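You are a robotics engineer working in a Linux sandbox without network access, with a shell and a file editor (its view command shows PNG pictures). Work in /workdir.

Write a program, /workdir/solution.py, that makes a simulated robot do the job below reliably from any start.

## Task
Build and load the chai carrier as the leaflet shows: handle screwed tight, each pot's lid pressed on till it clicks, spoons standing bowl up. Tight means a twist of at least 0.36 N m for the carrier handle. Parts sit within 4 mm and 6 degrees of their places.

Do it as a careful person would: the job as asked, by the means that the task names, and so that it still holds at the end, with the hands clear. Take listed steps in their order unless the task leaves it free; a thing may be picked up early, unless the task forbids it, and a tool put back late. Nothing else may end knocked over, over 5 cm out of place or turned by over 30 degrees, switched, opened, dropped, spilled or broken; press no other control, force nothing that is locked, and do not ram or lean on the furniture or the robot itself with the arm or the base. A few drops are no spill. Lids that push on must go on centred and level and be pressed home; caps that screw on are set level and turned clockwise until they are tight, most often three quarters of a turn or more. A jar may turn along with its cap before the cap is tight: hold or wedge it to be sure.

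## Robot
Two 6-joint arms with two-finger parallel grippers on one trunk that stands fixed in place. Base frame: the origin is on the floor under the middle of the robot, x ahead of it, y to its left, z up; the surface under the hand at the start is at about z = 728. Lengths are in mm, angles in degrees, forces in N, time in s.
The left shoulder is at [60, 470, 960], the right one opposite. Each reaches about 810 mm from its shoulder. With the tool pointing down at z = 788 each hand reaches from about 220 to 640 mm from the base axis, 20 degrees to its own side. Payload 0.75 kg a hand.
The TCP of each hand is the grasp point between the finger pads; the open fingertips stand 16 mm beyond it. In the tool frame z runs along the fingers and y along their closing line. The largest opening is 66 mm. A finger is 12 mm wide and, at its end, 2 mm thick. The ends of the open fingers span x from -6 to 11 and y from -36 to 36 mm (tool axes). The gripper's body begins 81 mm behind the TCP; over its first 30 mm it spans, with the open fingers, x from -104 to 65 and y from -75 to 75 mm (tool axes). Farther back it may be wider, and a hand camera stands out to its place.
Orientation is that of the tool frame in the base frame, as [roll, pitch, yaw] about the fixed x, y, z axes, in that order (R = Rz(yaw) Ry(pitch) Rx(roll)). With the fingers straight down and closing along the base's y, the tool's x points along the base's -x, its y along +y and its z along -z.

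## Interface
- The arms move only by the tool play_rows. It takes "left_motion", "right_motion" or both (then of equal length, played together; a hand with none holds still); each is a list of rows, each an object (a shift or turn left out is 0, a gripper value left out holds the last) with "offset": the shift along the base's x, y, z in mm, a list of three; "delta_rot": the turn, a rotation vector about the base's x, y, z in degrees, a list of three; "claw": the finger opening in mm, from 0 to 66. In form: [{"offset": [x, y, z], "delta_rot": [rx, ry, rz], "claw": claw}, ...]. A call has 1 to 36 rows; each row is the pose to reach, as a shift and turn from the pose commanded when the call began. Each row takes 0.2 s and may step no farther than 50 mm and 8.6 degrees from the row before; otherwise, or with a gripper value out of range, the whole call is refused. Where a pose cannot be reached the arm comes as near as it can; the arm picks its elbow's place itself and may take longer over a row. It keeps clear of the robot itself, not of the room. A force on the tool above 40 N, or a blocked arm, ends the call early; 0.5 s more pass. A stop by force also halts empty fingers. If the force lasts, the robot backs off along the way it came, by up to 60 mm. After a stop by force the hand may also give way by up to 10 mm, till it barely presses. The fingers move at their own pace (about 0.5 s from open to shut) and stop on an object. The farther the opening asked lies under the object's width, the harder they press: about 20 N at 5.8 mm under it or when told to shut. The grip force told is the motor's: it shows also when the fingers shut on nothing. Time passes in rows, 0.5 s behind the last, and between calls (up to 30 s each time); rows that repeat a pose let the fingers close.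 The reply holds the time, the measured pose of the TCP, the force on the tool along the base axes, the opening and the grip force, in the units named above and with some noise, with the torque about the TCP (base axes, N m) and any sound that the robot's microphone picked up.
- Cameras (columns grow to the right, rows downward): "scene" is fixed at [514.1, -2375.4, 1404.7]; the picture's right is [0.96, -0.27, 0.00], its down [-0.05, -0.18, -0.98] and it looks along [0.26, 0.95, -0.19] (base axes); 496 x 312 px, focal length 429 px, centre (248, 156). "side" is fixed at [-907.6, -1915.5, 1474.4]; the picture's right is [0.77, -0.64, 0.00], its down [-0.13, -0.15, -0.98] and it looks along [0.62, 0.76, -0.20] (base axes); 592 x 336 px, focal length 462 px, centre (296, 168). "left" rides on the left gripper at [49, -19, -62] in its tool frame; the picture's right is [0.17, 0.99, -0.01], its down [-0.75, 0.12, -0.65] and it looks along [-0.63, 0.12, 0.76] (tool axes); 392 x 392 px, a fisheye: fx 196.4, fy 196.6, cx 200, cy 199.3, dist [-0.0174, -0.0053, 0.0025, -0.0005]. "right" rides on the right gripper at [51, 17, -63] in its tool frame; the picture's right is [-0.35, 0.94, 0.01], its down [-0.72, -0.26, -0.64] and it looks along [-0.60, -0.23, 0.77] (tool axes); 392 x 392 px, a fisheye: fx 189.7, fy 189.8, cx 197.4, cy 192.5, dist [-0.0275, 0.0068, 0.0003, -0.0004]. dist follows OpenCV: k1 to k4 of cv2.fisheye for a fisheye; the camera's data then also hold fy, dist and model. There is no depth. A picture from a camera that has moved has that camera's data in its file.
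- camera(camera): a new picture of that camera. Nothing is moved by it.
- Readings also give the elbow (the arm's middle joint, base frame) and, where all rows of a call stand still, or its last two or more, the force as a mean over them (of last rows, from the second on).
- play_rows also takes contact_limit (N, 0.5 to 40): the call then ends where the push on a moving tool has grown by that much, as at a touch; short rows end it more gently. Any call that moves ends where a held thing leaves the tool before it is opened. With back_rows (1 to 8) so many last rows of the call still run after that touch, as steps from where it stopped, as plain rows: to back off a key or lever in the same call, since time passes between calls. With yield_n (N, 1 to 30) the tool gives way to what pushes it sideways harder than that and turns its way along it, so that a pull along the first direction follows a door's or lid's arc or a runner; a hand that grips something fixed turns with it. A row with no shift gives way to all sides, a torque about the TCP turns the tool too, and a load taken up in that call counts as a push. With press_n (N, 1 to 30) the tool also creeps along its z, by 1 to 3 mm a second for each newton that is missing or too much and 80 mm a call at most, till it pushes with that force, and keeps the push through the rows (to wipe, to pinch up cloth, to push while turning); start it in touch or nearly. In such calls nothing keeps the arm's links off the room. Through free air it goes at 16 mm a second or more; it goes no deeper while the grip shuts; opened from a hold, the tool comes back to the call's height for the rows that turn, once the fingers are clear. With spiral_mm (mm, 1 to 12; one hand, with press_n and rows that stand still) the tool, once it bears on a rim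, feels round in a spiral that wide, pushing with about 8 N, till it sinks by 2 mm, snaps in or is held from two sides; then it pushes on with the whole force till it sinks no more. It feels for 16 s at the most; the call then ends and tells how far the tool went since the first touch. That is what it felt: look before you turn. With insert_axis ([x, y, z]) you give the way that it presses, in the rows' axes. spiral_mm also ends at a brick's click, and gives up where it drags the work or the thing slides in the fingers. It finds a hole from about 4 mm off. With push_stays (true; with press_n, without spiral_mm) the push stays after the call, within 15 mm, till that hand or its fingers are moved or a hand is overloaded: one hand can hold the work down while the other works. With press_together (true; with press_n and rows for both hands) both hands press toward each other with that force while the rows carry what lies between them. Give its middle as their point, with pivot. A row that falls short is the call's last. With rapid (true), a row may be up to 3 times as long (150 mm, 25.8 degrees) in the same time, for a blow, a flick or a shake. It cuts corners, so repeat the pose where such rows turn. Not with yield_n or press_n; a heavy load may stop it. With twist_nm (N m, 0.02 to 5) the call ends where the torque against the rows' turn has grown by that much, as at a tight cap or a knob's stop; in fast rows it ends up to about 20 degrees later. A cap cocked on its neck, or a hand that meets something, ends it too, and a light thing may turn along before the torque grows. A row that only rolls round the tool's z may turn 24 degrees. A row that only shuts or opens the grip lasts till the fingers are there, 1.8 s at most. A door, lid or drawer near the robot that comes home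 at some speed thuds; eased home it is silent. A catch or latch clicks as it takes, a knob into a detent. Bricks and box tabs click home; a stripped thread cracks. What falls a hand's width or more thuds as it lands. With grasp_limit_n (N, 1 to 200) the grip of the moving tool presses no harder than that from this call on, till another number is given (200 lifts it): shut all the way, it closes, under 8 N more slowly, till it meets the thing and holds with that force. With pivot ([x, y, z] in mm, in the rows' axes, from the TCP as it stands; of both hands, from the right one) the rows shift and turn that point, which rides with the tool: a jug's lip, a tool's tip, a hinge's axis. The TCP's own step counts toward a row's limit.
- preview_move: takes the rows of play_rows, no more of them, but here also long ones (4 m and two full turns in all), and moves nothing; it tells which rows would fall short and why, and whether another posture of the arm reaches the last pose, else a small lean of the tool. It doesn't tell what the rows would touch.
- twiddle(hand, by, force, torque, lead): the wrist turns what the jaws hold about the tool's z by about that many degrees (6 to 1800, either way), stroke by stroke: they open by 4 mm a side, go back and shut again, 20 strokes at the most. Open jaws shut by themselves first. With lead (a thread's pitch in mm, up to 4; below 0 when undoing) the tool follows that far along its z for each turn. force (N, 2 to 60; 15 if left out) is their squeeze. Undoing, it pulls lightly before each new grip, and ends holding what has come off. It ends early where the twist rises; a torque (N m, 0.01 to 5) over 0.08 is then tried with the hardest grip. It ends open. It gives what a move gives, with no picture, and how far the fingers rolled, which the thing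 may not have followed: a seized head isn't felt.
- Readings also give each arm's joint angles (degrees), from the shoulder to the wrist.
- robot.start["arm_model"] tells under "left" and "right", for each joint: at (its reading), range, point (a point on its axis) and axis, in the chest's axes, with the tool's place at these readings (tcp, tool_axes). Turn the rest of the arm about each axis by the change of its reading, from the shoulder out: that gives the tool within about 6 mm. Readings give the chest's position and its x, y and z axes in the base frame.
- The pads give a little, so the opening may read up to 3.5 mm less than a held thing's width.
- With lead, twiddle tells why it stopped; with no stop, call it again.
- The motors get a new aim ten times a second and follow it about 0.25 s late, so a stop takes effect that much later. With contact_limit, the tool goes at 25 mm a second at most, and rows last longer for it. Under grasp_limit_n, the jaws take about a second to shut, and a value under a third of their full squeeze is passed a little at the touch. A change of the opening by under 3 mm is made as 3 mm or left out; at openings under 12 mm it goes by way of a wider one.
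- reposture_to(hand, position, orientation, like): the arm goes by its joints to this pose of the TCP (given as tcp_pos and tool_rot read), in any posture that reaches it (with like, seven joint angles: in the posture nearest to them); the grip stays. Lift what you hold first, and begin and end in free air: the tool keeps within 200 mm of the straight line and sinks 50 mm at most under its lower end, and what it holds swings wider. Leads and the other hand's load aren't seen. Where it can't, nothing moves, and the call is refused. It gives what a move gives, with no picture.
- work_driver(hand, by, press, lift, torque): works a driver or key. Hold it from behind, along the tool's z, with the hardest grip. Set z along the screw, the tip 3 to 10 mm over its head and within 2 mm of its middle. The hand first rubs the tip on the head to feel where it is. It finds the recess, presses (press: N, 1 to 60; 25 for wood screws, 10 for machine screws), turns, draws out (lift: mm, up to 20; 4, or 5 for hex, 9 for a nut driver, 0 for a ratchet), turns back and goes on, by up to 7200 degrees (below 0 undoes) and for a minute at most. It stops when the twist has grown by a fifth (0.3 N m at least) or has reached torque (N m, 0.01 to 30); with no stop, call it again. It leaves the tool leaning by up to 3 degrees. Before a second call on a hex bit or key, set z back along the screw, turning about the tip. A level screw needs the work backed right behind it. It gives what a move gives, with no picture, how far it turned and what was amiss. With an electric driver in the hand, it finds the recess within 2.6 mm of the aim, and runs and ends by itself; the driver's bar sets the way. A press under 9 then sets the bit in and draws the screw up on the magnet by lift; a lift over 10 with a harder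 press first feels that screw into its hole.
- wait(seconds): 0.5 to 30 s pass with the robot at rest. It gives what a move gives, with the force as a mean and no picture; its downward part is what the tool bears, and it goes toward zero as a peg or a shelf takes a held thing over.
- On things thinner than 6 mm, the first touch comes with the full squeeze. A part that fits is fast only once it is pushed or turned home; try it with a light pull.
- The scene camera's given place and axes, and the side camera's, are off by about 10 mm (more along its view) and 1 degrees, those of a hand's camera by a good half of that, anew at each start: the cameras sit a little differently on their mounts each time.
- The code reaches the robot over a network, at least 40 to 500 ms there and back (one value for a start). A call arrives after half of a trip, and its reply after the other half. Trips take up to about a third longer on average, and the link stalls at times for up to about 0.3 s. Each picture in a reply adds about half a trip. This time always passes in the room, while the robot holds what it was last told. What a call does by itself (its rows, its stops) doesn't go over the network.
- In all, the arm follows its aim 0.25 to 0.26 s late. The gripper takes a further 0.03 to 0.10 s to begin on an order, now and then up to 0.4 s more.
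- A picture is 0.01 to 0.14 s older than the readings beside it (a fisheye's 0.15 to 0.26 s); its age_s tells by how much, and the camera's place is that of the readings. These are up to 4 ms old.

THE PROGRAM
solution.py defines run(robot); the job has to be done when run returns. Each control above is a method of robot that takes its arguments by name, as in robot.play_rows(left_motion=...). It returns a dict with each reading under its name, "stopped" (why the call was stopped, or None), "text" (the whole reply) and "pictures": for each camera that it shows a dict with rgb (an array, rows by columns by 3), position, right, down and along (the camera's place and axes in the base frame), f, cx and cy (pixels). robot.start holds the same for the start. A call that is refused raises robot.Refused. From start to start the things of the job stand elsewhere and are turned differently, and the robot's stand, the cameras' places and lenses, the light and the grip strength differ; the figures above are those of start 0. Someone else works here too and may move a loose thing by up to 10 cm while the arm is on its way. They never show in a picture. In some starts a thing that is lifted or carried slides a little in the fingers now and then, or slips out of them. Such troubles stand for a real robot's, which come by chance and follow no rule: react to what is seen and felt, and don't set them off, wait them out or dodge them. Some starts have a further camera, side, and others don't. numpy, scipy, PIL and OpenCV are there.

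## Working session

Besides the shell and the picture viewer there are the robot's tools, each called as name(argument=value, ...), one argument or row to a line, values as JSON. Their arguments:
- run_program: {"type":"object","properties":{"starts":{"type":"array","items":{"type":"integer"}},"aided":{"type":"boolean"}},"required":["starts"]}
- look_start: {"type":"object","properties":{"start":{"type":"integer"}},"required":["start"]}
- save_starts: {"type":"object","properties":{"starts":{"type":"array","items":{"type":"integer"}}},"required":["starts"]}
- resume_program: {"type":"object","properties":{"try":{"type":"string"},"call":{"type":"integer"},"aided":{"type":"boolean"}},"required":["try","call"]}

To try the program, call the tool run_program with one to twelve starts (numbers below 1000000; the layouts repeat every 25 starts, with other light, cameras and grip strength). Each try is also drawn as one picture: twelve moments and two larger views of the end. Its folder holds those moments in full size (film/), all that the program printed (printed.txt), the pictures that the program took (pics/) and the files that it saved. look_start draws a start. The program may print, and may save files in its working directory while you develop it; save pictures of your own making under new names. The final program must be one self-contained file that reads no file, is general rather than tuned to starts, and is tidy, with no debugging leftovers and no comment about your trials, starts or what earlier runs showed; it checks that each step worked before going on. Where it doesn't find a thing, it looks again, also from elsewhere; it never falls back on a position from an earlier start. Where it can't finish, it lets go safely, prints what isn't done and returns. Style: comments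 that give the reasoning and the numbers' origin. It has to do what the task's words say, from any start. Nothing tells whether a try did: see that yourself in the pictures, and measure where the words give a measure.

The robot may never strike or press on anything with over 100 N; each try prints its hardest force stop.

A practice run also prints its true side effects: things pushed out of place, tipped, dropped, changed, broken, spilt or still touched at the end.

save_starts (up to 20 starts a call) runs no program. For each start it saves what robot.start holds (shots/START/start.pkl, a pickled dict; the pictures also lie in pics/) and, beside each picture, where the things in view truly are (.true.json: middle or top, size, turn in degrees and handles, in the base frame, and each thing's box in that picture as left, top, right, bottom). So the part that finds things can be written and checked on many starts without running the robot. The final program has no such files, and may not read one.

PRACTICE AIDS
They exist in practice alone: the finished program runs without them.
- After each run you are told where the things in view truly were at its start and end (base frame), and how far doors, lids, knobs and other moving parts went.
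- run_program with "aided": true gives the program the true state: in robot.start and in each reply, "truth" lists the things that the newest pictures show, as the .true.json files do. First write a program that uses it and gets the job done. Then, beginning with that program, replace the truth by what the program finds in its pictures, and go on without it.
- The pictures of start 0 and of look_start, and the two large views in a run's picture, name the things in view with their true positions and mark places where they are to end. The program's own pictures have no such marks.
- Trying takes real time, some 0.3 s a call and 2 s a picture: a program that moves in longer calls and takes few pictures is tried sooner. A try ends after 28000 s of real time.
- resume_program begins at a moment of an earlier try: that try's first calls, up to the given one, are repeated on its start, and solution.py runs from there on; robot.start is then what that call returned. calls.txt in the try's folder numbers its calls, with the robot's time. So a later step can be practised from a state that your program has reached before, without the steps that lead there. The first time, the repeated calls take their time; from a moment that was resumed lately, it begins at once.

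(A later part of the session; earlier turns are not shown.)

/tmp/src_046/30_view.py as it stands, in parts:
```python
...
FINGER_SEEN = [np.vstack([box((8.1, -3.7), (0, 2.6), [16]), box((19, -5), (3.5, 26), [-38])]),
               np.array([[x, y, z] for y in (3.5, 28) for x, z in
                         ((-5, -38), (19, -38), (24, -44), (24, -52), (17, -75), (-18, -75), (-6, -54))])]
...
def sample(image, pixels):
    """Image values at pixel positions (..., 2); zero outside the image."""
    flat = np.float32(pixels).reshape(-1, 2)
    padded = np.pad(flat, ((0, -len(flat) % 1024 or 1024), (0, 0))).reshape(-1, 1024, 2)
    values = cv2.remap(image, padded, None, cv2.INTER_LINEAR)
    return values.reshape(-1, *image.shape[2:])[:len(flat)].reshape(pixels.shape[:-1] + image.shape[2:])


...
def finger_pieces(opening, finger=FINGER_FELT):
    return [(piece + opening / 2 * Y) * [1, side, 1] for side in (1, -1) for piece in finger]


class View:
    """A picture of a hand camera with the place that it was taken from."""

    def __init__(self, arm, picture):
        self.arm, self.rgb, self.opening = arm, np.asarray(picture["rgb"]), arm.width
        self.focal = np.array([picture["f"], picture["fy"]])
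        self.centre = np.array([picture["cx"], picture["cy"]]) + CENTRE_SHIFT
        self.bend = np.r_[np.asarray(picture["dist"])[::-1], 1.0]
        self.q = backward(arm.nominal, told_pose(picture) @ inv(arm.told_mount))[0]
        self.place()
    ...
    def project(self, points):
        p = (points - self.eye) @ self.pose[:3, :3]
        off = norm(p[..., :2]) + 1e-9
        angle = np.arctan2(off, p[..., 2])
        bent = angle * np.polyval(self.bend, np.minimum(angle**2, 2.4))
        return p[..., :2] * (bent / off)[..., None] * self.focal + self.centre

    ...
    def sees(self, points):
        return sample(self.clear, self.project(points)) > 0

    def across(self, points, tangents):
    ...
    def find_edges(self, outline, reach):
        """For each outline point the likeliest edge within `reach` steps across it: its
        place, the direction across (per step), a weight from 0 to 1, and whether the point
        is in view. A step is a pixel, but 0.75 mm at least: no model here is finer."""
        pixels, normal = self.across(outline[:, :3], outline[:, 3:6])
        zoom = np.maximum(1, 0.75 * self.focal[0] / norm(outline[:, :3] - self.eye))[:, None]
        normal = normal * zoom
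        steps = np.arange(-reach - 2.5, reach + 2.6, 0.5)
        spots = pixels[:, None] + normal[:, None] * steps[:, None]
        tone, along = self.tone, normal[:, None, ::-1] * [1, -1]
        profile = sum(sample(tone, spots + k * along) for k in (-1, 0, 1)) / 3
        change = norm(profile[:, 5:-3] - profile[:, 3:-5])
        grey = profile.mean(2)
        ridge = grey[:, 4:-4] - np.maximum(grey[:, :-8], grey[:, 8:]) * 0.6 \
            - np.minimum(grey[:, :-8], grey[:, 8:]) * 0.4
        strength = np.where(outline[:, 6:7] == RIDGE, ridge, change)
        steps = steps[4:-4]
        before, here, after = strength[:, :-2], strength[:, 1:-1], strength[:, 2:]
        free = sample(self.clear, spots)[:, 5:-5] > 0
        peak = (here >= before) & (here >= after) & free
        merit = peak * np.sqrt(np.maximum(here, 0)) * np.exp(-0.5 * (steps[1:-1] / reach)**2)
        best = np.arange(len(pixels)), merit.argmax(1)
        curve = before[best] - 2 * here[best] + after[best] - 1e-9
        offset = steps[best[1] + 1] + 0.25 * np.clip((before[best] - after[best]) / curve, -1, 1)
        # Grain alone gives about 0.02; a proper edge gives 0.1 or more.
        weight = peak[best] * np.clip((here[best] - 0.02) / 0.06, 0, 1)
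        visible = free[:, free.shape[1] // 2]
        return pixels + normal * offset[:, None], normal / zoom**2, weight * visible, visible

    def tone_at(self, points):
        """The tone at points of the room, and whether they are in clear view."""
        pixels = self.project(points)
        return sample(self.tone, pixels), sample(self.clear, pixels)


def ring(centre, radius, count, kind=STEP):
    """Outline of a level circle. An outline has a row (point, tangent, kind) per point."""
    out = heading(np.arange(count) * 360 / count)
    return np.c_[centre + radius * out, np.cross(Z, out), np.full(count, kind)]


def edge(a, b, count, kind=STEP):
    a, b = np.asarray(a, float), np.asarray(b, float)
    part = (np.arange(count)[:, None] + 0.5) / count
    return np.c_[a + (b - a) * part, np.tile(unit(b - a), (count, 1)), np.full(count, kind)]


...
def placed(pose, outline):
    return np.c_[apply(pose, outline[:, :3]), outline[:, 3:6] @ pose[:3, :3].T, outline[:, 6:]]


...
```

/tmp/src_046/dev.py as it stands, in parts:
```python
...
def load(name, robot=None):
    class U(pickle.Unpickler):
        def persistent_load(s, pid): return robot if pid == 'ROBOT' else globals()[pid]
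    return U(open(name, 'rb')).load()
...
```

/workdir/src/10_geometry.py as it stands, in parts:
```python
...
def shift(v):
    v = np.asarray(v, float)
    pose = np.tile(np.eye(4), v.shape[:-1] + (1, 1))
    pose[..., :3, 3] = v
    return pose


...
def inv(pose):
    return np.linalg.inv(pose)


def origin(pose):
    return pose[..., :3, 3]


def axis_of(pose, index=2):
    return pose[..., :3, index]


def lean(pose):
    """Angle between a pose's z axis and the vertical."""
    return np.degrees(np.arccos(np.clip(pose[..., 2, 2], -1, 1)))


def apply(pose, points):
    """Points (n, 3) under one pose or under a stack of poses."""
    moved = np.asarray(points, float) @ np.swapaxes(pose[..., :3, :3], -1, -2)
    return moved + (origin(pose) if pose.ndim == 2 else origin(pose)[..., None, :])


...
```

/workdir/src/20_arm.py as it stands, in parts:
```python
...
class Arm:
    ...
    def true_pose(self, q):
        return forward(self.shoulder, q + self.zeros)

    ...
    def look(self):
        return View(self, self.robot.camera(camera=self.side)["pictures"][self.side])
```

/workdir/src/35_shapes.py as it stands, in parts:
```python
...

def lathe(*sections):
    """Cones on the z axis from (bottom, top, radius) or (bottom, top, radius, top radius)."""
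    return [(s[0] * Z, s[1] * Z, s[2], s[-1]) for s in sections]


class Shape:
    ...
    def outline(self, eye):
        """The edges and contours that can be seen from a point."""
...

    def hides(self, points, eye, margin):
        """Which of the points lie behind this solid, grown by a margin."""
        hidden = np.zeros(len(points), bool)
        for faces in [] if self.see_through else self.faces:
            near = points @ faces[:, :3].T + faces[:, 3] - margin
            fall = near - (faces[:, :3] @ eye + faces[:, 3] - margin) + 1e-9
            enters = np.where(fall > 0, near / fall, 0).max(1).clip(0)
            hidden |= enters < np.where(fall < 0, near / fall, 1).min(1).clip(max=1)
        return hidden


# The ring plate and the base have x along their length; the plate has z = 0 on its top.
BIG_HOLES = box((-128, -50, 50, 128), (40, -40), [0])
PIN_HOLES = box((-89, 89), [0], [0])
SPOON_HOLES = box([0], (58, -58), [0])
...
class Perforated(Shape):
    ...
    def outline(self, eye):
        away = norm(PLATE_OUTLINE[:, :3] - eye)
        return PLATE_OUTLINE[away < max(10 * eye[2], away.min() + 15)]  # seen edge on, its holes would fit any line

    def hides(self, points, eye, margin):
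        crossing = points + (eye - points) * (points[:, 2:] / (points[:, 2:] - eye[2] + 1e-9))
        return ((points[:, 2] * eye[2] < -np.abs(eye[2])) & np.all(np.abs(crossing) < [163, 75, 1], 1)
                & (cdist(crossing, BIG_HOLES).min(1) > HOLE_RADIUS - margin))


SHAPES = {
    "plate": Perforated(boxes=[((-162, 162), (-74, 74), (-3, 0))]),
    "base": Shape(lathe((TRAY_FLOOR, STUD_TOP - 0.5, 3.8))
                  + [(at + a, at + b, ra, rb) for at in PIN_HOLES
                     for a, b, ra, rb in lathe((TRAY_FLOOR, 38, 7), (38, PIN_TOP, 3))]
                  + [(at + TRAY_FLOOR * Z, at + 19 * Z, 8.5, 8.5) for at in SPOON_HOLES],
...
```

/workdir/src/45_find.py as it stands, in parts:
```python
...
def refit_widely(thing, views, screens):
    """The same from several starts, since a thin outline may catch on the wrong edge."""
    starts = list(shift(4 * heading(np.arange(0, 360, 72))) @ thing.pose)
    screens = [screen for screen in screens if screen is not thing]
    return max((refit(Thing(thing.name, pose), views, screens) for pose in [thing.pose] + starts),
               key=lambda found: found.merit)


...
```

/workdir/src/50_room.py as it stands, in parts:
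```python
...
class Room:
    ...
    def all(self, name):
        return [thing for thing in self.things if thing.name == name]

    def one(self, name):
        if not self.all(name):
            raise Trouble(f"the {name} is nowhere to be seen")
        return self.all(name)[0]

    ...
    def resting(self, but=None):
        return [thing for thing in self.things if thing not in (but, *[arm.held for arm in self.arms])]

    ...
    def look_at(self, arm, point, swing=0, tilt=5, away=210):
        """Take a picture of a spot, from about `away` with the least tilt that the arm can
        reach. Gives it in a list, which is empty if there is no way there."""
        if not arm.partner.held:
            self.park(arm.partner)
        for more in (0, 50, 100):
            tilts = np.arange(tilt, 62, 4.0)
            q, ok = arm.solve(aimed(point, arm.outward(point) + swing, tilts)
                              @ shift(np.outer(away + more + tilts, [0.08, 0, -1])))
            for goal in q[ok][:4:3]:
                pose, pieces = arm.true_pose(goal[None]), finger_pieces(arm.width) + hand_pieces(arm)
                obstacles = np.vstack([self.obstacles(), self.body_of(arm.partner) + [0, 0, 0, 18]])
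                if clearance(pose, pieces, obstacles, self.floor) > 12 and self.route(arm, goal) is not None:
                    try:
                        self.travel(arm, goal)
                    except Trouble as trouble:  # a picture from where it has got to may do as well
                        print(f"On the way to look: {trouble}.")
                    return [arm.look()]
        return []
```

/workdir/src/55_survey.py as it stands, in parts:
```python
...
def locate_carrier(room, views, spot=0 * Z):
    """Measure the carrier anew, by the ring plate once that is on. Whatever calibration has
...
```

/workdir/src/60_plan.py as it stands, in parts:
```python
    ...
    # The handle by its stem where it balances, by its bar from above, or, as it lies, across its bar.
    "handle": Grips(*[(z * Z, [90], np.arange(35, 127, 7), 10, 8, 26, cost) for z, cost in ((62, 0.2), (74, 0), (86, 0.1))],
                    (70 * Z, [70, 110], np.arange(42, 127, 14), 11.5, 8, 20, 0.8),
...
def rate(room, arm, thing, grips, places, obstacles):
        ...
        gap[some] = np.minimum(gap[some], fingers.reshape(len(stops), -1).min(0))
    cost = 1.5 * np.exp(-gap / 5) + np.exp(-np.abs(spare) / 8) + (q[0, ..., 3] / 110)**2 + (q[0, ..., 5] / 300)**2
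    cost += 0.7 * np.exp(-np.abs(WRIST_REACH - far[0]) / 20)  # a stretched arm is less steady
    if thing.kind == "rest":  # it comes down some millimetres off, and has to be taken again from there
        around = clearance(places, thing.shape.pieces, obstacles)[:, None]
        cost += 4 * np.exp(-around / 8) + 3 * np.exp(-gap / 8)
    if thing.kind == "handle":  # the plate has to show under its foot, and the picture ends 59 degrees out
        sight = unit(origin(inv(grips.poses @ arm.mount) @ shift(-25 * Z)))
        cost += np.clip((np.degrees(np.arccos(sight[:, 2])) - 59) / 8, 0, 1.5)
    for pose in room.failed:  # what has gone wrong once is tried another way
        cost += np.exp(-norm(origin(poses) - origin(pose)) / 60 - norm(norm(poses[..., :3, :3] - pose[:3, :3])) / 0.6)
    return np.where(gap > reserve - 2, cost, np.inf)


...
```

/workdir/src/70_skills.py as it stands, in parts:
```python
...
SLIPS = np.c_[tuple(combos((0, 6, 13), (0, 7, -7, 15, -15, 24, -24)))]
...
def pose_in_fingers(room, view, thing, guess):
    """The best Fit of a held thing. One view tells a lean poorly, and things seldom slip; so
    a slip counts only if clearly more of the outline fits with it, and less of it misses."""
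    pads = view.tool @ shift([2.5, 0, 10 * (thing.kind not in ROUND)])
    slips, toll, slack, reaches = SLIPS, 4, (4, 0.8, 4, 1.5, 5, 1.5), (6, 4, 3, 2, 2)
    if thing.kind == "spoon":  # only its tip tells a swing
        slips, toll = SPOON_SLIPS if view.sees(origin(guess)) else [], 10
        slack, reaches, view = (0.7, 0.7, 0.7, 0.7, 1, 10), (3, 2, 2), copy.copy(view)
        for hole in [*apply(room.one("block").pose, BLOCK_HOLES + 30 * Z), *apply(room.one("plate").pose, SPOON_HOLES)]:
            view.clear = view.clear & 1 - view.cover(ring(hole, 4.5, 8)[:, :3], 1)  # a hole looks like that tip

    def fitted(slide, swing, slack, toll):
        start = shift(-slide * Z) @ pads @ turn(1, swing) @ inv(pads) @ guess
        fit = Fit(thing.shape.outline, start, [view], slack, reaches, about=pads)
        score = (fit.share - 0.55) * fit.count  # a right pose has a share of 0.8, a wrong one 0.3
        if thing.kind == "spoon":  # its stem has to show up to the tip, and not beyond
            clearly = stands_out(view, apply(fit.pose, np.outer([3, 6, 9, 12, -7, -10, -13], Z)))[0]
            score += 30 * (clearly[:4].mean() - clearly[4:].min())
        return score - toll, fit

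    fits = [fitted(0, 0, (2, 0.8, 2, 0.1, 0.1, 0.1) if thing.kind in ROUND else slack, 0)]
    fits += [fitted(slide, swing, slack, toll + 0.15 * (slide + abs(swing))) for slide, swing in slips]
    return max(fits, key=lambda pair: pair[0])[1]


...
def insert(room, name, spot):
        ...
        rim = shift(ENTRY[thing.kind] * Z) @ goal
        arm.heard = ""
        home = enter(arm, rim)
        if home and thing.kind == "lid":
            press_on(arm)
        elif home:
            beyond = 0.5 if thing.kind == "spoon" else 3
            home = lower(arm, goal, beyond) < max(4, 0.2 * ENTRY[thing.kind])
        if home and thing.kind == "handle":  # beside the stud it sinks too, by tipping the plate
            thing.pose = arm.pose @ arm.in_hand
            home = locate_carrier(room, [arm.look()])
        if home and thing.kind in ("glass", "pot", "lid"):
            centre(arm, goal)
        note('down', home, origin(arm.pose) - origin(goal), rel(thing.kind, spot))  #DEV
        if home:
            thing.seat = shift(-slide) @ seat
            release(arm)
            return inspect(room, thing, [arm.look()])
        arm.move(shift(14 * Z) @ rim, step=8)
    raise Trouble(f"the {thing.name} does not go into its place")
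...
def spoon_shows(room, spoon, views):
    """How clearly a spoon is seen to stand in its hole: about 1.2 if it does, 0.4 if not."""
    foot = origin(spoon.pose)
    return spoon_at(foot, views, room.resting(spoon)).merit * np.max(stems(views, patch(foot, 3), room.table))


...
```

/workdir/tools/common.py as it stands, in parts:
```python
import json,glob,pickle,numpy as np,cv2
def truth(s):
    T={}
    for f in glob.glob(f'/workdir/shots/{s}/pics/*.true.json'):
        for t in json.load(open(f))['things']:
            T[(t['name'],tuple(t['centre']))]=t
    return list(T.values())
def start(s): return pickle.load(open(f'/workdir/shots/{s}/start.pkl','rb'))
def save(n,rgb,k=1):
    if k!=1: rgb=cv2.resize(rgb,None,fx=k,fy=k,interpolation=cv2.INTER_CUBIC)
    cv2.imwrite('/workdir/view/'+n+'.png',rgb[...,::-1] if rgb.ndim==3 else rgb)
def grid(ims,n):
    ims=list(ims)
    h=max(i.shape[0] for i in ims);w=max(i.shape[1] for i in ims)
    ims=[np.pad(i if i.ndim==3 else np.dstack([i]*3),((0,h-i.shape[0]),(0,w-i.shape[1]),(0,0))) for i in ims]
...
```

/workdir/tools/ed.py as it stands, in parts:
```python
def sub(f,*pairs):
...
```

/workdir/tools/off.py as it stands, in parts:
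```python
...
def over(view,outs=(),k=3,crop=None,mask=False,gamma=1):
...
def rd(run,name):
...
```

```bash
cd /workdir/tools && cat > e.py <<'E'
from ed import *
sub('70_skills.py',
'''    slips, toll, slack, reaches = SLIPS, 4, (4, 0.8, 4, 1.5, 5, 1.5), (6, 4, 3, 2, 2)
''','''    slips, toll, down, slack, reaches = SLIPS, 4, -Z, (4, 0.8, 4, 1.5, 5, 1.5), (6, 4, 3, 2, 2)
    if thing.kind == "handle":  # held at the very tips, it can slide only along its stem
        down, slack, reaches = -axis_of(guess)[2] * axis_of(guess), (1.5, 1, 1, 3, 8, 3), (10, 7, 5, 3, 2, 2)
''',
'shift(-slide * Z) @ pads','shift(slide * down) @ pads',
'''        if home and thing.kind == "handle":  # beside the stud it sinks too, by tipping the plate
            thing.pose = arm.pose @ arm.in_hand
            home = locate_carrier(room, [arm.look()])
''','''        if home and thing.kind == "handle":  # beside the stud it sinks even deeper, or tips the plate
            thing.pose = arm.pose @ arm.in_hand
            home = (origin(arm.pose) - origin(goal))[2] > -4.5 and locate_carrier(room, [arm.look()])
''')
sub('35_shapes.py',
('''    def hides(self, points, eye, margin):
        """Which of the points lie behind this solid''','\n\n# The ring plate and the base have x'),
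'''    def hides(self, points, eye, margin):
        return behind([] if self.see_through else self.faces, points, eye, margin)
''',
'''def lathe(*sections):''','''def behind(solid, points, eye, margin):
    """Which of the points lie behind the faces of some convex pieces, grown by a margin."""
    hidden = np.zeros(len(points), bool)
    for faces in solid:
        near = points @ faces[:, :3].T + faces[:, 3] - margin
        fall = near - (faces[:, :3] @ eye + faces[:, 3] - margin) + 1e-9
        enters = np.where(fall > 0, near / fall, 0).max(1).clip(0)
        hidden |= enters < np.where(fall < 0, near / fall, 1).min(1).clip(max=1)
    return hidden


def lathe(*sections):''')
sub('60_plan.py','((62, 0.2), (74, 0), (86, 0.1))','((62, 1), (74, 0.1), (82, 0), (88, 0.1))',
'''        cost += np.clip((np.degrees(np.arccos(sight[:, 2])) - 59) / 8, 0, 1.5)
''','''        cost += np.clip((np.degrees(np.arccos(sight[:, 2])) - 59) / 8, 0, 1.5)
        socket = apply(inv(grips.poses), ring(9 * Z, 13, 12)[:, :3]).reshape(-1, 3)  # nor may the fingers hide that
        hidden = behind(map(faces_of, finger_pieces(9, FINGER_SEEN)), socket, origin(arm.mount), 0)
        cost += hidden.reshape(-1, 12).mean(1)**3
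''')
E
python3 e.py; cat > x.py <<'E'
from off import *
B=load('/tmp/hb.pkl');last=None
for i,(run,k,v,p,h,t,b) in enumerate(B):
    if run<'040' or lean(h)>30: continue
    g=inv(h)@v.tool
    s=apply(inv(g),ring(9*Z,13,12)[:,:3])
    if run!=last: print(run[9:],round(behind(map(faces_of,finger_pieces(9,FINGER_SEEN)),s,origin(v.arm.mount),0).mean(),2),end='; ')
    last=run
E
python3 x.py; cd ..; ./p.sh 050_start182 | sed -n '/CHECKPOINT 13/,$p' | cut -c1-220 | grep -vE " (press|enter|over|at|width|hold|carrier|eased) " | head -70
```

```text
0 1.0; 151 0.0; 152 1.0; 153 0.0; 154 0.58; 170 0.0; 156 1.0; 157 0.42; 159 0.25; 161 0.0; 162 0.0; 63 0.0; 159 0.25; 164 0.0; 165 0.0; 166 0.0; 167 0.0; 168 1.0; 169 0.75; 63 0.0; 166 0.0; 167 0.0; 171 0.0; 172 0.0; 174 0.0; 177 0.5; 188 0.0; 193 0.33; 175 0.0; 176 1.0; 178 0.0; 179 0.58; 180 0.42; 181 0.58; 182 0.58; 183 0.58; 184 0.42; 185 0.0; 186 0.0; 187 0.0; [717/116] CHECKPOINT 13 clock 1192.7
[717/116] PLAN white lid left True inf 0.02 0.0 [ 2.5 0. 31. ] [ 417.3 -203.6 786.9]
[768/137] looked again []
Trouble with the white lid pressed on: no loose white lid is to be seen.
[810/156] looked again []
[810/156] PLAN white lid right True 3.8 35.0 35.0 [ 5.7 1. 28.4] [ 416.5 -203.5 787.2]
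[814/157] seen white lid 1.53 [ 1. -0.5 0.7 -0. 0. -0. ]
[838/159] robot says {'heard': 'snap'}
[843/159] down True [ 0.5 -0.2 -0.7] [(([127.3, 40.2]), 66.0, 0)]
[846/160] INSPECT white lid 1.02 1.2 0.91 [1. 0.2 0.2] 2.33 [(([127.3, 40.2]), 66.0, 0)]
[846/160] CHECKPOINT 14 clock 1408.7
[846/160] PLAN green lid right True 0.54 0.05 0.0 [ 2.3 0.9 31. ] [ 337.7 -203.3 787.4]
[849/161] seen green lid 1.58 [ 0.2 -0.2 0. -0. 0. -0. ]
[866/163] robot says {'heard': 'snap'}
[867/163] down True [-0.5 -0.7 -1.2] [(([128.7, -40.8]), 66.0, 0)]
[870/164] INSPECT green lid 1.47 1.67 0.99 [-1.3 -0.6 -1.6] 3.31 [(([128.7, -40.8]), 66.0, 0)]
[870/164] CHECKPOINT 15 clock 1439.3
[870/164] PLAN spoon right True 1.33 6.12 7.5 [ 3.8 -0. 86.6] [435.9 -76.1 735.3]
[873/165] seen spoon 0.94 [ 0.8 -0.1 -0. -0.1 1. -3.5]
Trouble with the far spoon in its hole: the spoon is not where it should be.
[883/168] spoon [-22. -0. 6.] 0.68 0.14
[883/168] spoon [22. 0. 6.] 0 0.1
[883/168] spoon [ 67.6 -90.2 6. ] 1.56 1.23
[883/168] spoon [ 92.9 -108.3 6. ] 1.53 1.15
[883/168] spoon [ -88. -142.2 6.1] 0.8 0.35
[883/168] looked again [('spoon', ([597.4, -72.6, 786. ]), 458), ('spoon', ([574.1, -95. , 786. ]), 426)]
[883/168] PLAN spoon right True 1.13 20.05 20.0 [-1.1 0. 87.3] [435.5 -73. 736. ]
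[887/169] seen spoon 0.38 [-0.4 0.8 -0. -1. -0.6 5.4]
Trouble with the far spoon in its hole: the spoon is not where it should be.
[898/173] spoon [-22. 0. 6.] 0.43 0.36
[898/173] spoon [22. 0. 6.] 0.25 0.22
[898/173] spoon [ 28.5 -35.6 6.5] 1.07 0.83
[898/173] spoon [ 10.6 -14.4 6.5] 0.73 0.54
[935/191] spoon [-22. 0. 6.] 0.72 0.44
[935/191] spoon [22. 0. 6.] 0.57 0.33
[935/191] spoon [116.7 6.1 6.5] 0.7 0.47
[935/191] spoon [-4.6 3.3 6.5] 0.67 0.39
[935/191] spoon [ -7.4 -27.7 6.5] 0.86 0.49
[935/191] looked again [('spoon', ([653.9, -68.2, 786.7]), 506)]
[935/191] PLAN spoon right False 13.01 46.77 46.62 [-3.4 3.4 76.1] [658.1 -65.4 726.9]
[940/192] seen spoon 0.6 [-0.5 0.8 -0. -0.6 -0.5 -7.9]
Trouble with the far spoon in its hole: the spoon is not where it should be.
[952/196] spoon [-22. 0. 6.] 0.63 0.52
[952/196] spoon [22. 0. 6.] 0.72 0.51
[952/196] spoon [127.9 -1.1 6.5] 0.9 0.72
[952/196] spoon [-17.1 -19. 6.5] 1.07 0.85
[990/214] spoon [-22. 0. 6.] 0.52 0.39
[990/214] spoon [22. 0. 6.] 0.71 0.4
[990/214] spoon [124.9 4.5 6.5] 0.79 0.61
[990/214] looked again [('spoon', ([682.3, -16.1, 786. ]), 560)]
[990/214] PLAN spoon left True inf 3.06 0.0 [ 2.5 0. 87. ] [435.4 -75.7 735.4]
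[1001/218] spoon [-22. 0. 6.] 0.96 0.61
[1001/218] spoon [22. 0. 6.] 0.64 0.61
[1038/236] spoon [-22. 0. 6.] 1.02 0.65
[1038/236] spoon [22. 0. 6.] 0.81 0.62
[1038/236] spoon [ 4.3 -1.3 5.5] 0.94 0.67
[1038/236] looked again [('spoon', ([681.6, -17.1, 781.8]), 559), ('spoon', ([ 671.7, -171.6, 786.5]), 471)]
[1038/236] PLAN spoon left True inf 1.8 0.0 [ 2.5 0. 87. ] [435.4 -75.6 735.5]
[1041/236] PUSH right 1.35 36.8 106.0 -8.39 14.0 -70.0 [48.6 83. 5.1]
[1047/236] towed [-1.3 0.6 -1.4 -0.1 -0.2 -0.2] [([420.0, -103.0, 749.0], 79.0, 0)] [([420.0, -103.0, 833.0], -151.0, 0)]
[1051/237] PUSH right 0.39 0.09 67.43 1.93 7.0 -140.0 [-3.6 85.3 4.6]
[1057/237] towed [ 1.2 -1.4 -0.2 -0. -0.2 -0.4] [([471.0, -110.0, 749.0], 81.0, 0)] [([471.0, -110.0, 833.0], -149.0, 0)]
[1061/238] PLAN rest right True 1.29 15.98 16.0 [-89. 23.9 19.3] [294.5 -88.1 720.1]
[1065/239] seen rest 2.0 [ 0.2 -1. 0.6 0. 0.1 -0.2]
[1075/241] put [ 0.1 0.7 -0.4]
[1078/242] seen rest 1.96 [-1. 1.1 0. -0. 0. 0. ]
[1078/242] CHECKPOINT 16 clock 1836.9
Not done: the far spoon in its hole; the near spoon in its hole.
real 2037 MB 450 cpu 183
```

```bash
cd /workdir/tools && cat > x.py <<'E'
from off import *
V=rd('050_start182','views');_,room=rd('050_start182','ck_13')
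ims=[]
for k in (117,118,119,164,165,166,167,156):
    v=V[k];outs=[placed(t.pose,t.shape.outline(apply(inv(t.pose),v.eye))) for t in room.all('block')+room.all('spoon')+room.all('white lid')]
    ims.append(cv2.resize(over(v,outs,k=2),(520,520),interpolation=cv2.INTER_AREA));print(k,v.eye,v.arm.side)
save('a',grid(ims,4))
print([(t.name,t.middle) for t in room.things if t.seat is None])
E
python3 x.py
```

```text
117 [  91.73 -360.48 1034.35] right
118 [  39.9  -563.08 1033.15] right
119 [ 296.11 -178.05  957.8 ] right
164 [ 215.24 -383.32  924.37] right
165 [ 268.27 -194.11  987.49] right
166 [  73.86 -337.84  990.49] right
167 [ 166.33 -501.08  988.84] right
156 [ 237.62 -482.9   864.73] right
[('bowl', array([ 309.02, -550.26,  746.06])), ('bowl', array([ 455.02, -626.26,  746.06])), ('leaflet', array([ 705.02, -134.26,  860.5 ])), ('leaflet', array([ 573.02, -774.26,  860.5 ])), ('base', array([378.41, -75.22, 748.7 ])), ('block', array([ 239.91, -348.99,  737.19])), ('green lid', array([ 465.92, -322.48,  733.41])), ('white lid', array([ 210.61, -499.06,  733.94])), ('spoon', array([ 236.92, -357.73,  785.27])), ('spoon', array([ 220.88, -397.88,  785.19])), ('rest', array([ 435.82, -400.84,  728.04]))]
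```

View /workdir/view/a.png

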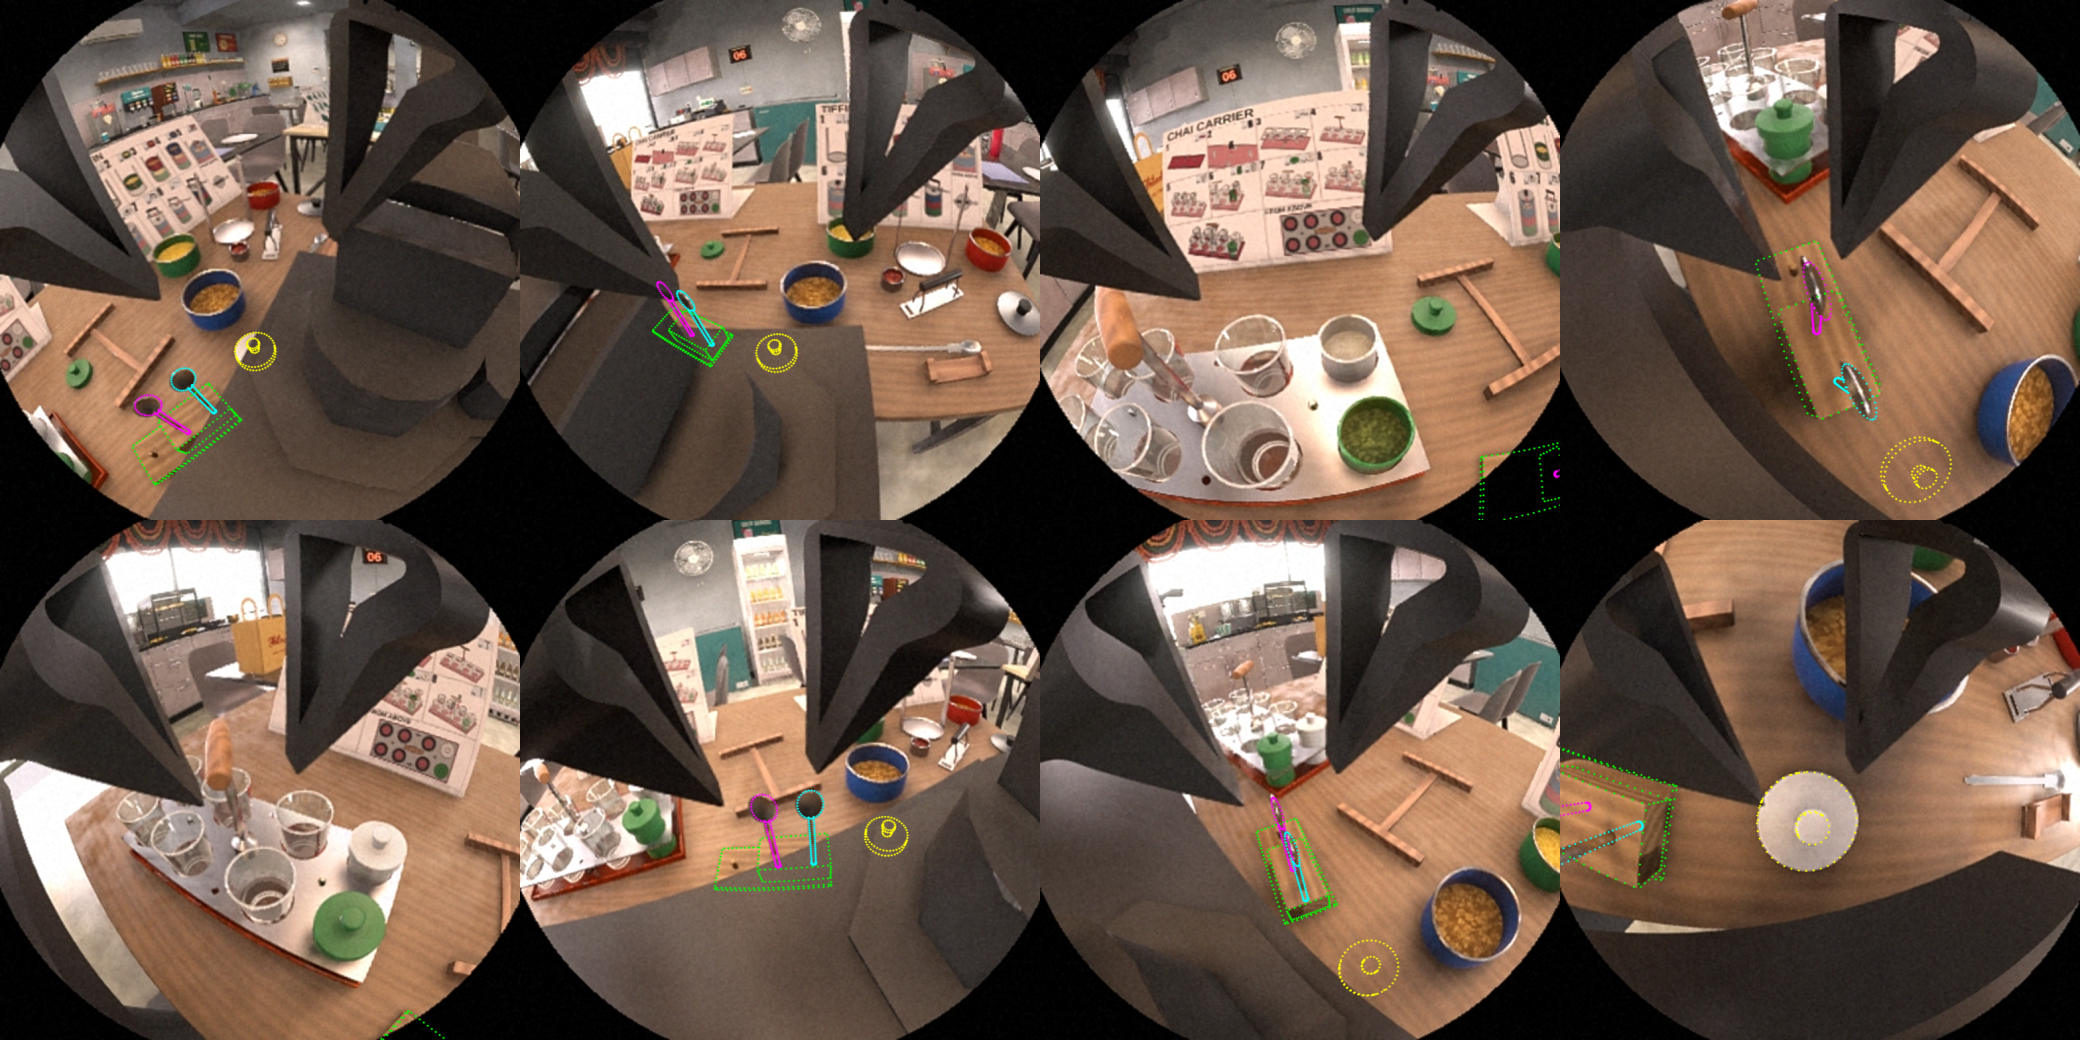

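```bash
cd /workdir/tools && cat > x.py <<'E'
from off import *
V=rd('050_start182','views')
ims=[]
def deck(x,z,y): return np.vstack([edge([x,-y,z],[x,y,z],150),edge([x,-y,z],[-100,-y,z],40)])
for k in (117,118,164,166,167,156):
    v=V[k];outs=[deck(160,840,600),deck(170,820,580),np.vstack([ring(np.array([60,-470,z]),r,40) for z,r in ((860,80),(960,55))])]
    ims.append(cv2.resize(over(v,outs,k=2),(640,640),interpolation=cv2.INTER_AREA));print(k,v.eye,origin(v.arm.shoulder))
save('a',grid(ims,3))
E
python3 x.py
```

```text
117 [  91.73 -360.48 1034.35] [  59.44 -470.91  960.04]
118 [  39.9  -563.08 1033.15] [  59.44 -470.91  960.04]
164 [ 215.24 -383.32  924.37] [  59.44 -470.91  960.04]
166 [  73.86 -337.84  990.49] [  59.44 -470.91  960.04]
167 [ 166.33 -501.08  988.84] [  59.44 -470.91  960.04]
156 [ 237.62 -482.9   864.73] [  59.44 -470.91  960.04]
```

View /workdir/view/a.png

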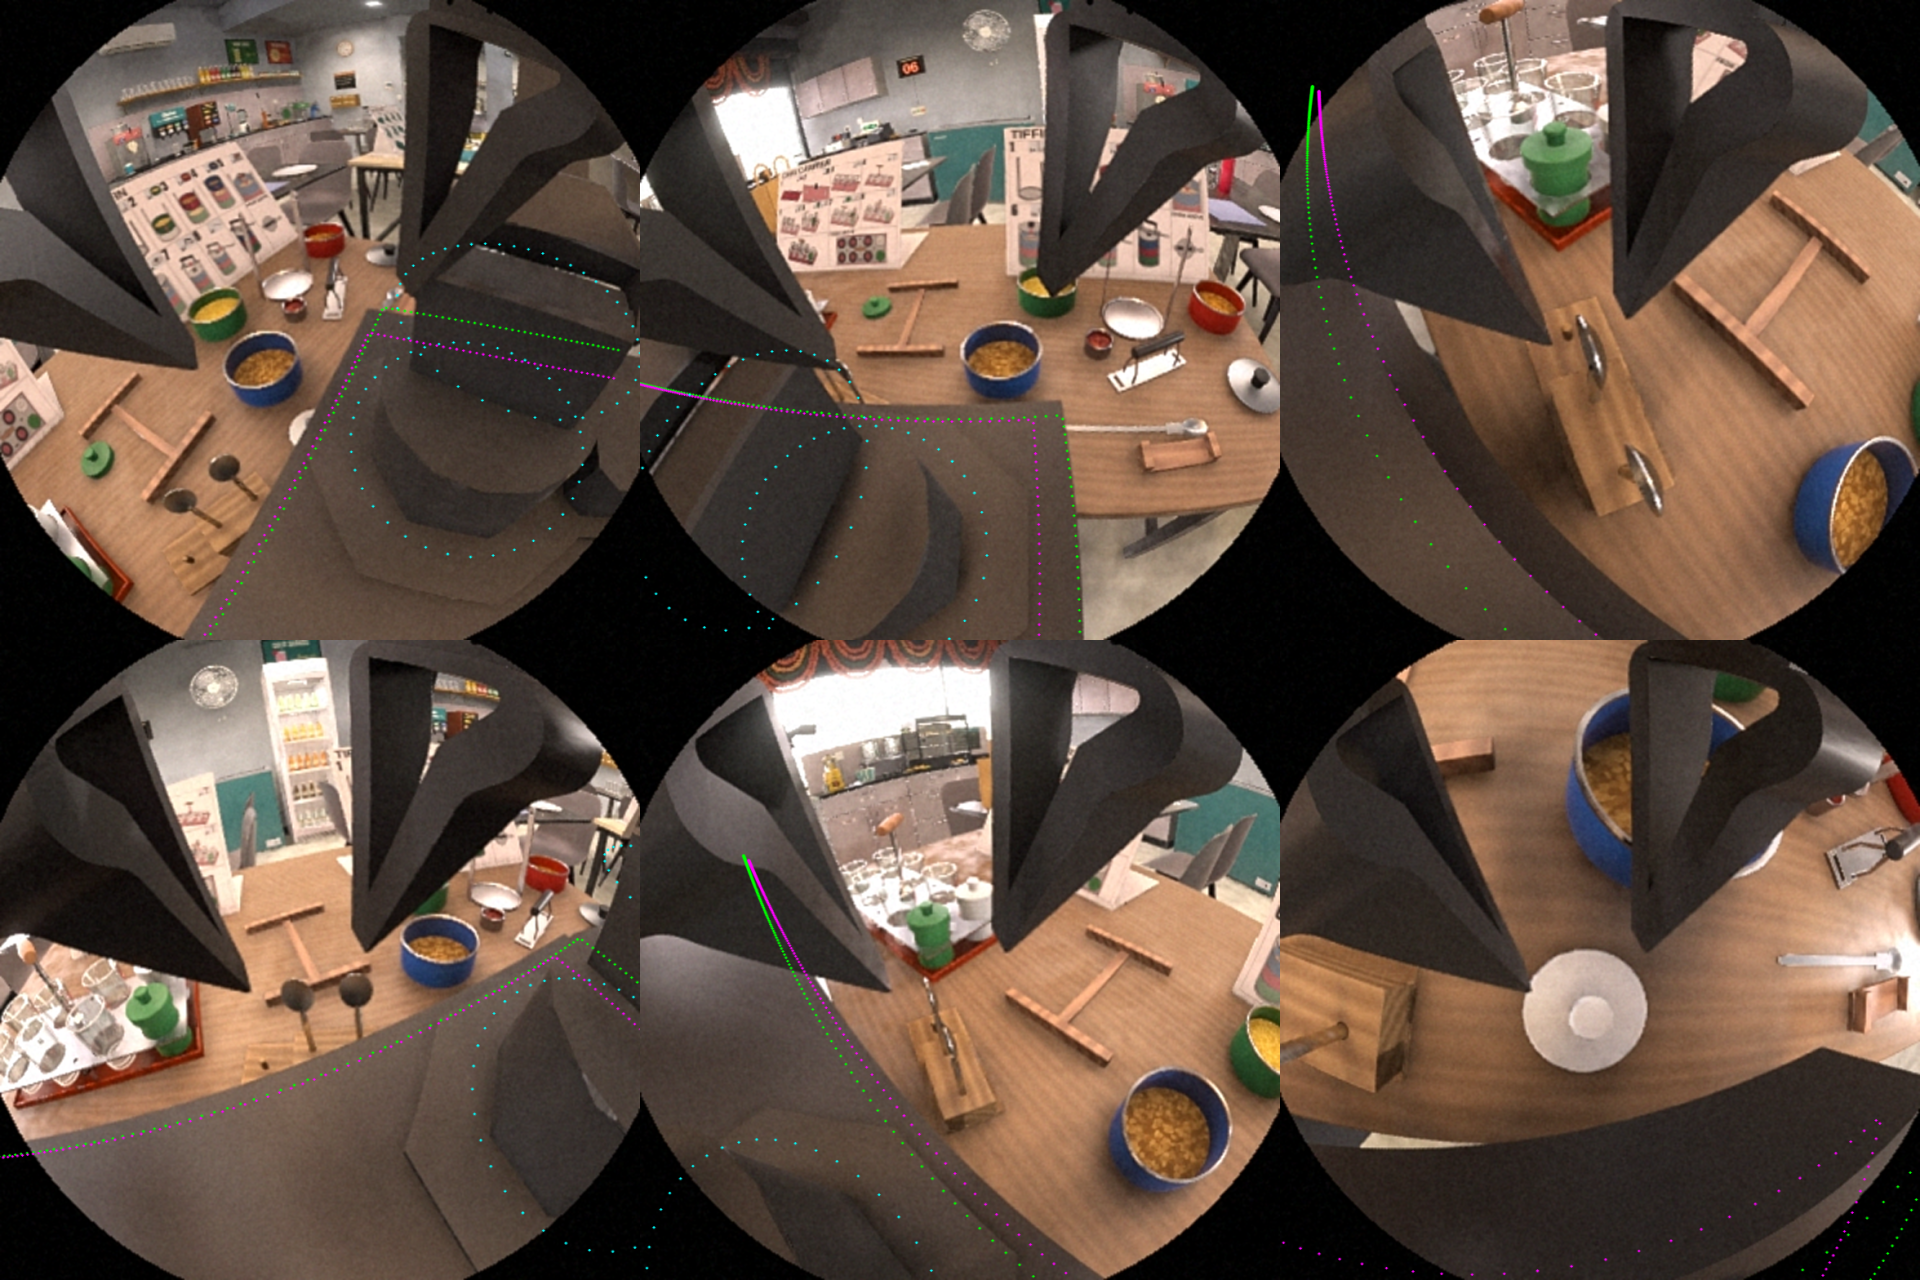

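```bash
cd /workdir/tools && cat > e.py <<'E'
from ed import *
sub('30_view.py',
'''class View:
''','''def past_deck(eye, points):
    """Whether lines of sight pass the robot's own deck, whose edge shows at x = 172, z = 840."""
    way, edge_at = points - eye, np.array([172, 0, 840]) - eye
    return (edge_at[..., 0] < 0) | (way[..., 2] > edge_at[..., 2]) | (np.cross(way, edge_at)[..., 1] > 0)


class View:
''',
'''        return sample(self.clear, self.project(points)) > 0
''','''        return (sample(self.clear, self.project(points)) > 0) & past_deck(self.eye, points)
''',
'''        visible = free[:, free.shape[1] // 2]
''','''        visible = free[:, free.shape[1] // 2] & past_deck(self.eye, outline[:, :3])
''',
'''sample(self.clear, pixels)
''','''sample(self.clear, pixels) * past_deck(self.eye, points)
''')
sub('50_room.py',
'''        reach. Gives it in a list, which is empty if there is no way there."""''',
'''        reach; steeper if the deck would hide it. Gives it in a list, empty if there is no way."""''',
'''            tilts = np.arange(tilt, 62, 4.0)
''','''            tilts = np.r_[tilt:62:4.0, tilt - 4:-25:-4.0]
''',
'''            for goal in q[ok][:4:3]:
''','''            in_sight = ok & past_deck(origin(arm.true_pose(q) @ arm.mount), point - 40 * X)
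            for goal in q[in_sight if in_sight.any() else ok][:4:3]:
''')
E
python3 e.py; grep -n "look_at" ../src/*.py; cat top.py; cat > x.py <<'E'
from off import *
V=rd('050_start182','views');_,room=rd('050_start182','ck_15')
for t in room.things: t.shape=SHAPES[t.kind]
print(past_deck(V[166].eye,np.array([[220,-350,720],[300,-350,720],[220,-350,830]])))
for vs in ([V[164]],V[166:168]):
  for t in room.all('block')+room.all('spoon'):
    f=refit_widely(t,vs,room.resting());print(t.name,f.merit,f.in_view,f.middle-t.middle, spoon_shows(room,t,vs) if t.kind=='spoon' else '')
E
python3 x.py; cd ..; grep -h "seen spoon" runs/04[5-9]*/printed.txt runs/050*/printed.txt | awk '{print $4}' | sort -n | tr '\n' ' '
```

```text
../src/50_room.py:204:    def look_at(self, arm, point, swing=0, tilt=5, away=210):
../src/55_survey.py:19:            views += room.look_at(arm, room.centre + [ahead, aside * arm.sign, 0], swing + more * arm.sign, tilt)
../src/55_survey.py:124:    return [view for swing in swings for view in room.look_at(arm or room.nearest_arm(spot), spot, swing, 20)]
../src/80_job.py:204:        take_stock(room, [view for arm in room.arms for view in room.look_at(arm, room.centre)], patch(room.centre, 200))
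__name__='x';exec(open('/workdir/tools/mock.py').read())
def top(room,extra=(),k=.55):
    im=np.full((int(700*k),int(1200*k),3),255,np.uint8);P=lambda p:np.int32(np.c_[(550-p[:,1])*k,(850-p[:,0])*k])
    g=box(range(150,850,10),range(-650,550,10),[0]);
    for u in P(g[((g[:,:2]@room.ground[:,:2].T+room.ground[:,2])<0).all(1)]): cv2.circle(im,tuple(u),0,(150,200,150))
    for t in list(room.things)+list(extra):
        for pc in t.shape.pieces: cv2.polylines(im,[cv2.convexHull(P(apply(t.pose,pc)))],True,(255,0,0) if t.kind=='rest' else (0,0,255) if t.kind=='glass' else (0,0,0))
    return im
if len(sys.argv)>1:
    ims=[]
    for n in sys.argv[1].split(','):
        room=load(f'/tmp/fail{n}.pkl');im=top(room);cv2.putText(im,n,(5,20),0,.7,(0,0,0),2);ims.append(im)
    save('a',grid(ims,2))
def ck(run,n):
    room=rd(run,f'ck_{n}')[1];room.reserve=RESERVE;room.failed=[]
    for t in room.things: t.shape=SHAPES[t.kind]
    room.arms[1].partner,room.arms[0].partner=room.arms
    for a in room.arms: a.robot=types.SimpleNamespace(Refused=KeyError)
    W.update(turn=0,rows=0,calls=0)
    return room
[False  True  True]
block 0.15643887136174345 0.10344827586206896 [-4.    1.01 -0.02] 
spoon 1.5355947875976563 1.0 [3.88 2.36 1.05] 0.6379419124046867
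spoon 1.6248839883243336 1.0 [ 0.85  1.92 -0.35] 0.9567318192245163
block 0.4462409775263981 0.13544668587896252 [ 3.15 -7.14  0.01] 
spoon 1.7951088964411643 0.5255813953488372 [ 1.94 -1.99 -0.86] 1.182451049930093
spoon 1.5786666402056173 0.7616822429906542 [ 1.72 -0.31  0.97] 1.3149617516754961
0.11 0.38 0.6 0.7 0.73 0.9 0.94 1.03 1.05 1.12 1.12 1.16 1.16 1.18 1.2 1.23 1.27 1.27 1.28 1.28 1.28 1.28 1.29 1.29 1.33 1.34 1.34 1.37 1.37 1.38 1.38 1.38 1.38 1.39 1.4 1.4 1.41 1.41 1.41 1.41 1.41 1.41 1.42 1.42 1.42 1.42 1.42 1.42 1.43 1.43 1.44 1.44 1.44 1.45 1.45 1.46 1.47 1.47 1.48 1.48 1.48 1.5 1.51 1.51 1.52 1.52 1.54 1.54 1.54 1.54 1.55 1.55 1.56 1.58 1.59 1.6 1.61 1.62 1.65 1.65 1.66 1.66 1.72 1.74 
```

```bash
cd /workdir/tools && cat > x.py <<'E'
from off import *
V=rd('050_start182','views');_,room=rd('050_start182','ck_15')
for t in room.things: t.shape=SHAPES[t.kind]
b=room.one('block');v=V[164];P=placed(b.pose,b.shape.outline(apply(inv(b.pose),v.eye)))[:,:3]
print(v.sees(P).mean(),[(t.name,t.hides(P,v.eye).mean()) for t in room.things if t.hides(P,v.eye).any()])
E
python3 x.py; sed -n '/^class Thing/,$p' ../src/35_shapes.py
```

```text
0.0872093023255814 [('leaflet', np.float64(0.5116279069767442)), ('block', np.float64(1.0))]
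class Thing:
    """A part with its pose on the table; while an arm holds it, that arm knows the pose."""

    def __init__(self, name, pose):
        self.name, self.kind = name, name.split()[-1]
        self.shape, self.pose = SHAPES[self.kind], pose
        self.seat = None  # once it is fitted: its pose in the axes of the base

    @property
    def middle(self):
        return apply(self.pose, self.shape.middle)

    @property
    def stands_in_hole(self):
        return self.kind == "spoon" and lean(self.pose) < 20

    def spheres(self):
        return spheres(apply(self.pose, self.shape.spheres[:, :3]), self.shape.spheres[:, 3])

    def takes_up(self, point, margin):
        """Whether it stands on that spot of the table."""
        local = apply(inv(self.pose), np.r_[point[:2], self.middle[2]])
        if self.kind == "base":
            local[2] = TRAY_FLOOR
        return any(np.all(faces[:, :3] @ local + faces[:, 3] < margin) for faces in self.shape.faces)

    def hides(self, points, eye):
        """Which points it hides from the eye."""
        rays = unit(points - eye)
        if norm(np.cross(rays, self.middle - eye)).min() > self.shape.size:
            return np.zeros(len(points), bool)
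        return self.shape.hides(apply(inv(self.pose), points), apply(inv(self.pose), eye), 1.0)
```

```bash
cd /workdir/tools && cat > x.py <<'E'
from off import *
V=rd('050_start182','views');_,room=rd('050_start182','ck_13')
for t in room.things: t.shape=SHAPES[t.kind]
for vs in ([V[164]],V[166:168],V[117:137],V[138:156]):
  for t in room.all('block')+room.all('spoon')+room.all('white lid'):
    f=refit_widely(t,vs,room.resting());print(t.name,round(f.merit,2),round(f.in_view,2),f.middle-t.middle, spoon_shows(room,t,vs) if t.kind=='spoon' else '')
b=rd('050_start182','ck_15')[1].one('block');b.shape=SHAPES['block'];print(b.middle,refit_widely(b,V[117:137],room.resting()).merit)
E
python3 x.py
```

```text
block 1.62 0.87 [ 0.06  0.04 -0.03] 
spoon 1.43 0.52 [ 0.74  3.35 -1.28] 0.6853019227097329
spoon 1.45 0.54 [-1.29  3.12  0.26] 0.8671518409592348
white lid 0.11 1.0 [-4.56  0.62  0.01] 
block 1.18 0.62 [ 0.67  0.13 -0.07] 
spoon 1.79 0.52 [ 0.34  1.41 -0.82] 1.378586984680546
spoon 1.75 0.56 [ 0.2   0.49 -0.36] 1.5552641344801088
white lid 0.32 1.0 [ 1.52  0.46 -0.01] 
block 1.54 0.75 [-0.65  0.16  0.59] 
spoon 1.48 0.46 [-0.02  1.55 -3.  ] 1.224193890753557
spoon 1.61 0.55 [-1.34  1.13 -0.78] 1.250624573546991
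white lid 1.47 0.77 [ 0.03 -0.19  0.17] 
block 1.42 0.63 [-0.38  0.42  0.14] 
spoon 1.59 0.55 [-0.65  2.11 -1.19] 1.019093452005358
spoon 1.64 0.55 [-1.28  0.58 -0.66] 1.0916331961387822
white lid 1.86 0.72 [-0.64  0.19  0.1 ] 
[700.24  10.19 738.02] 1.0997635853441456
```

```bash
cd /workdir && grep -H "MOVED" runs/04[5-9]*/printed.txt runs/050*/printed.txt | grep -iE "block|spoon|stand" | cut -c6-170 | sed 's/.printed.txt//' | head -20; grep -H "seen spoon 0\.[0-9]" runs/04[5-9]*/printed.txt runs/050*/printed.txt | cut -c6-120
```

```text
045_start0:[153/49] !!MOVED stirring spoon [315.0, -263.0, 794.0] [324.0, -293.0, 794.0] 2 hands [299, 251]
045_start0:[153/49] !!MOVED stirring spoon [315.0, -263.0, 794.0] [302.0, -330.0, 794.0] 0 hands [340, 239]
046_start151:[795/136] !!MOVED stirring spoon [436.0, -31.0, 796.0] [345.0, -318.0, 797.0] 2 hands [764, 74]
047_start63:[1009/155] !!MOVED stirring spoon [284.0, -301.0, 804.0] [161.0, -322.0, 695.0] 50 hands [814, 182]
047_start63:[1010/155] !!MOVED stirring spoon [161.0, -322.0, 695.0] [364.0, -131.0, -1.0] 89 hands [1142, 883]
048_start167:[742/133] !!MOVED stirring spoon [432.0, 24.0, 830.0] [547.0, 47.0, 731.0] 89 hands [496, 167]
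048_start167:[879/155] !!MOVED stirring spoon [368.0, -251.0, 822.0] [297.0, -267.0, 731.0] 89 hands [734, 139]
050_start178:[776/128] !!MOVED stirring spoon [428.0, 28.0, 783.0] [301.0, -239.0, 784.0] 2 hands [689, 77]
050_start180:[741/127] !!MOVED stirring spoon [447.0, 13.0, 787.0] [363.0, -323.0, 788.0] 2 hands [768, 76]
047_start161/printed.txt:[826/154] seen spoon 0.9 [ 0.3 -1.1 -0.   1.4  0.1  5. ]
047_start63/printed.txt:[1011/156] seen spoon 0.11 [-0.1 -0.2 -0.   0.2 -0.1  0.8]
049_start172/printed.txt:[809/149] seen spoon 0.73 [-0.9 -0.9 -0.1  1.  -0.7 -8.1]
050_start178/printed.txt:[776/129] seen spoon 0.7 [-1.   0.2 -0.  -0.2 -1.4 -1. ]
050_start182/printed.txt:[873/165] seen spoon 0.94 [ 0.8 -0.1 -0.  -0.1  1.  -3.5]
050_start182/printed.txt:[887/169] seen spoon 0.38 [-0.4  0.8 -0.  -1.  -0.6  5.4]
050_start182/printed.txt:[940/192] seen spoon 0.6 [-0.5  0.8 -0.  -0.6 -0.5 -7.9]
```

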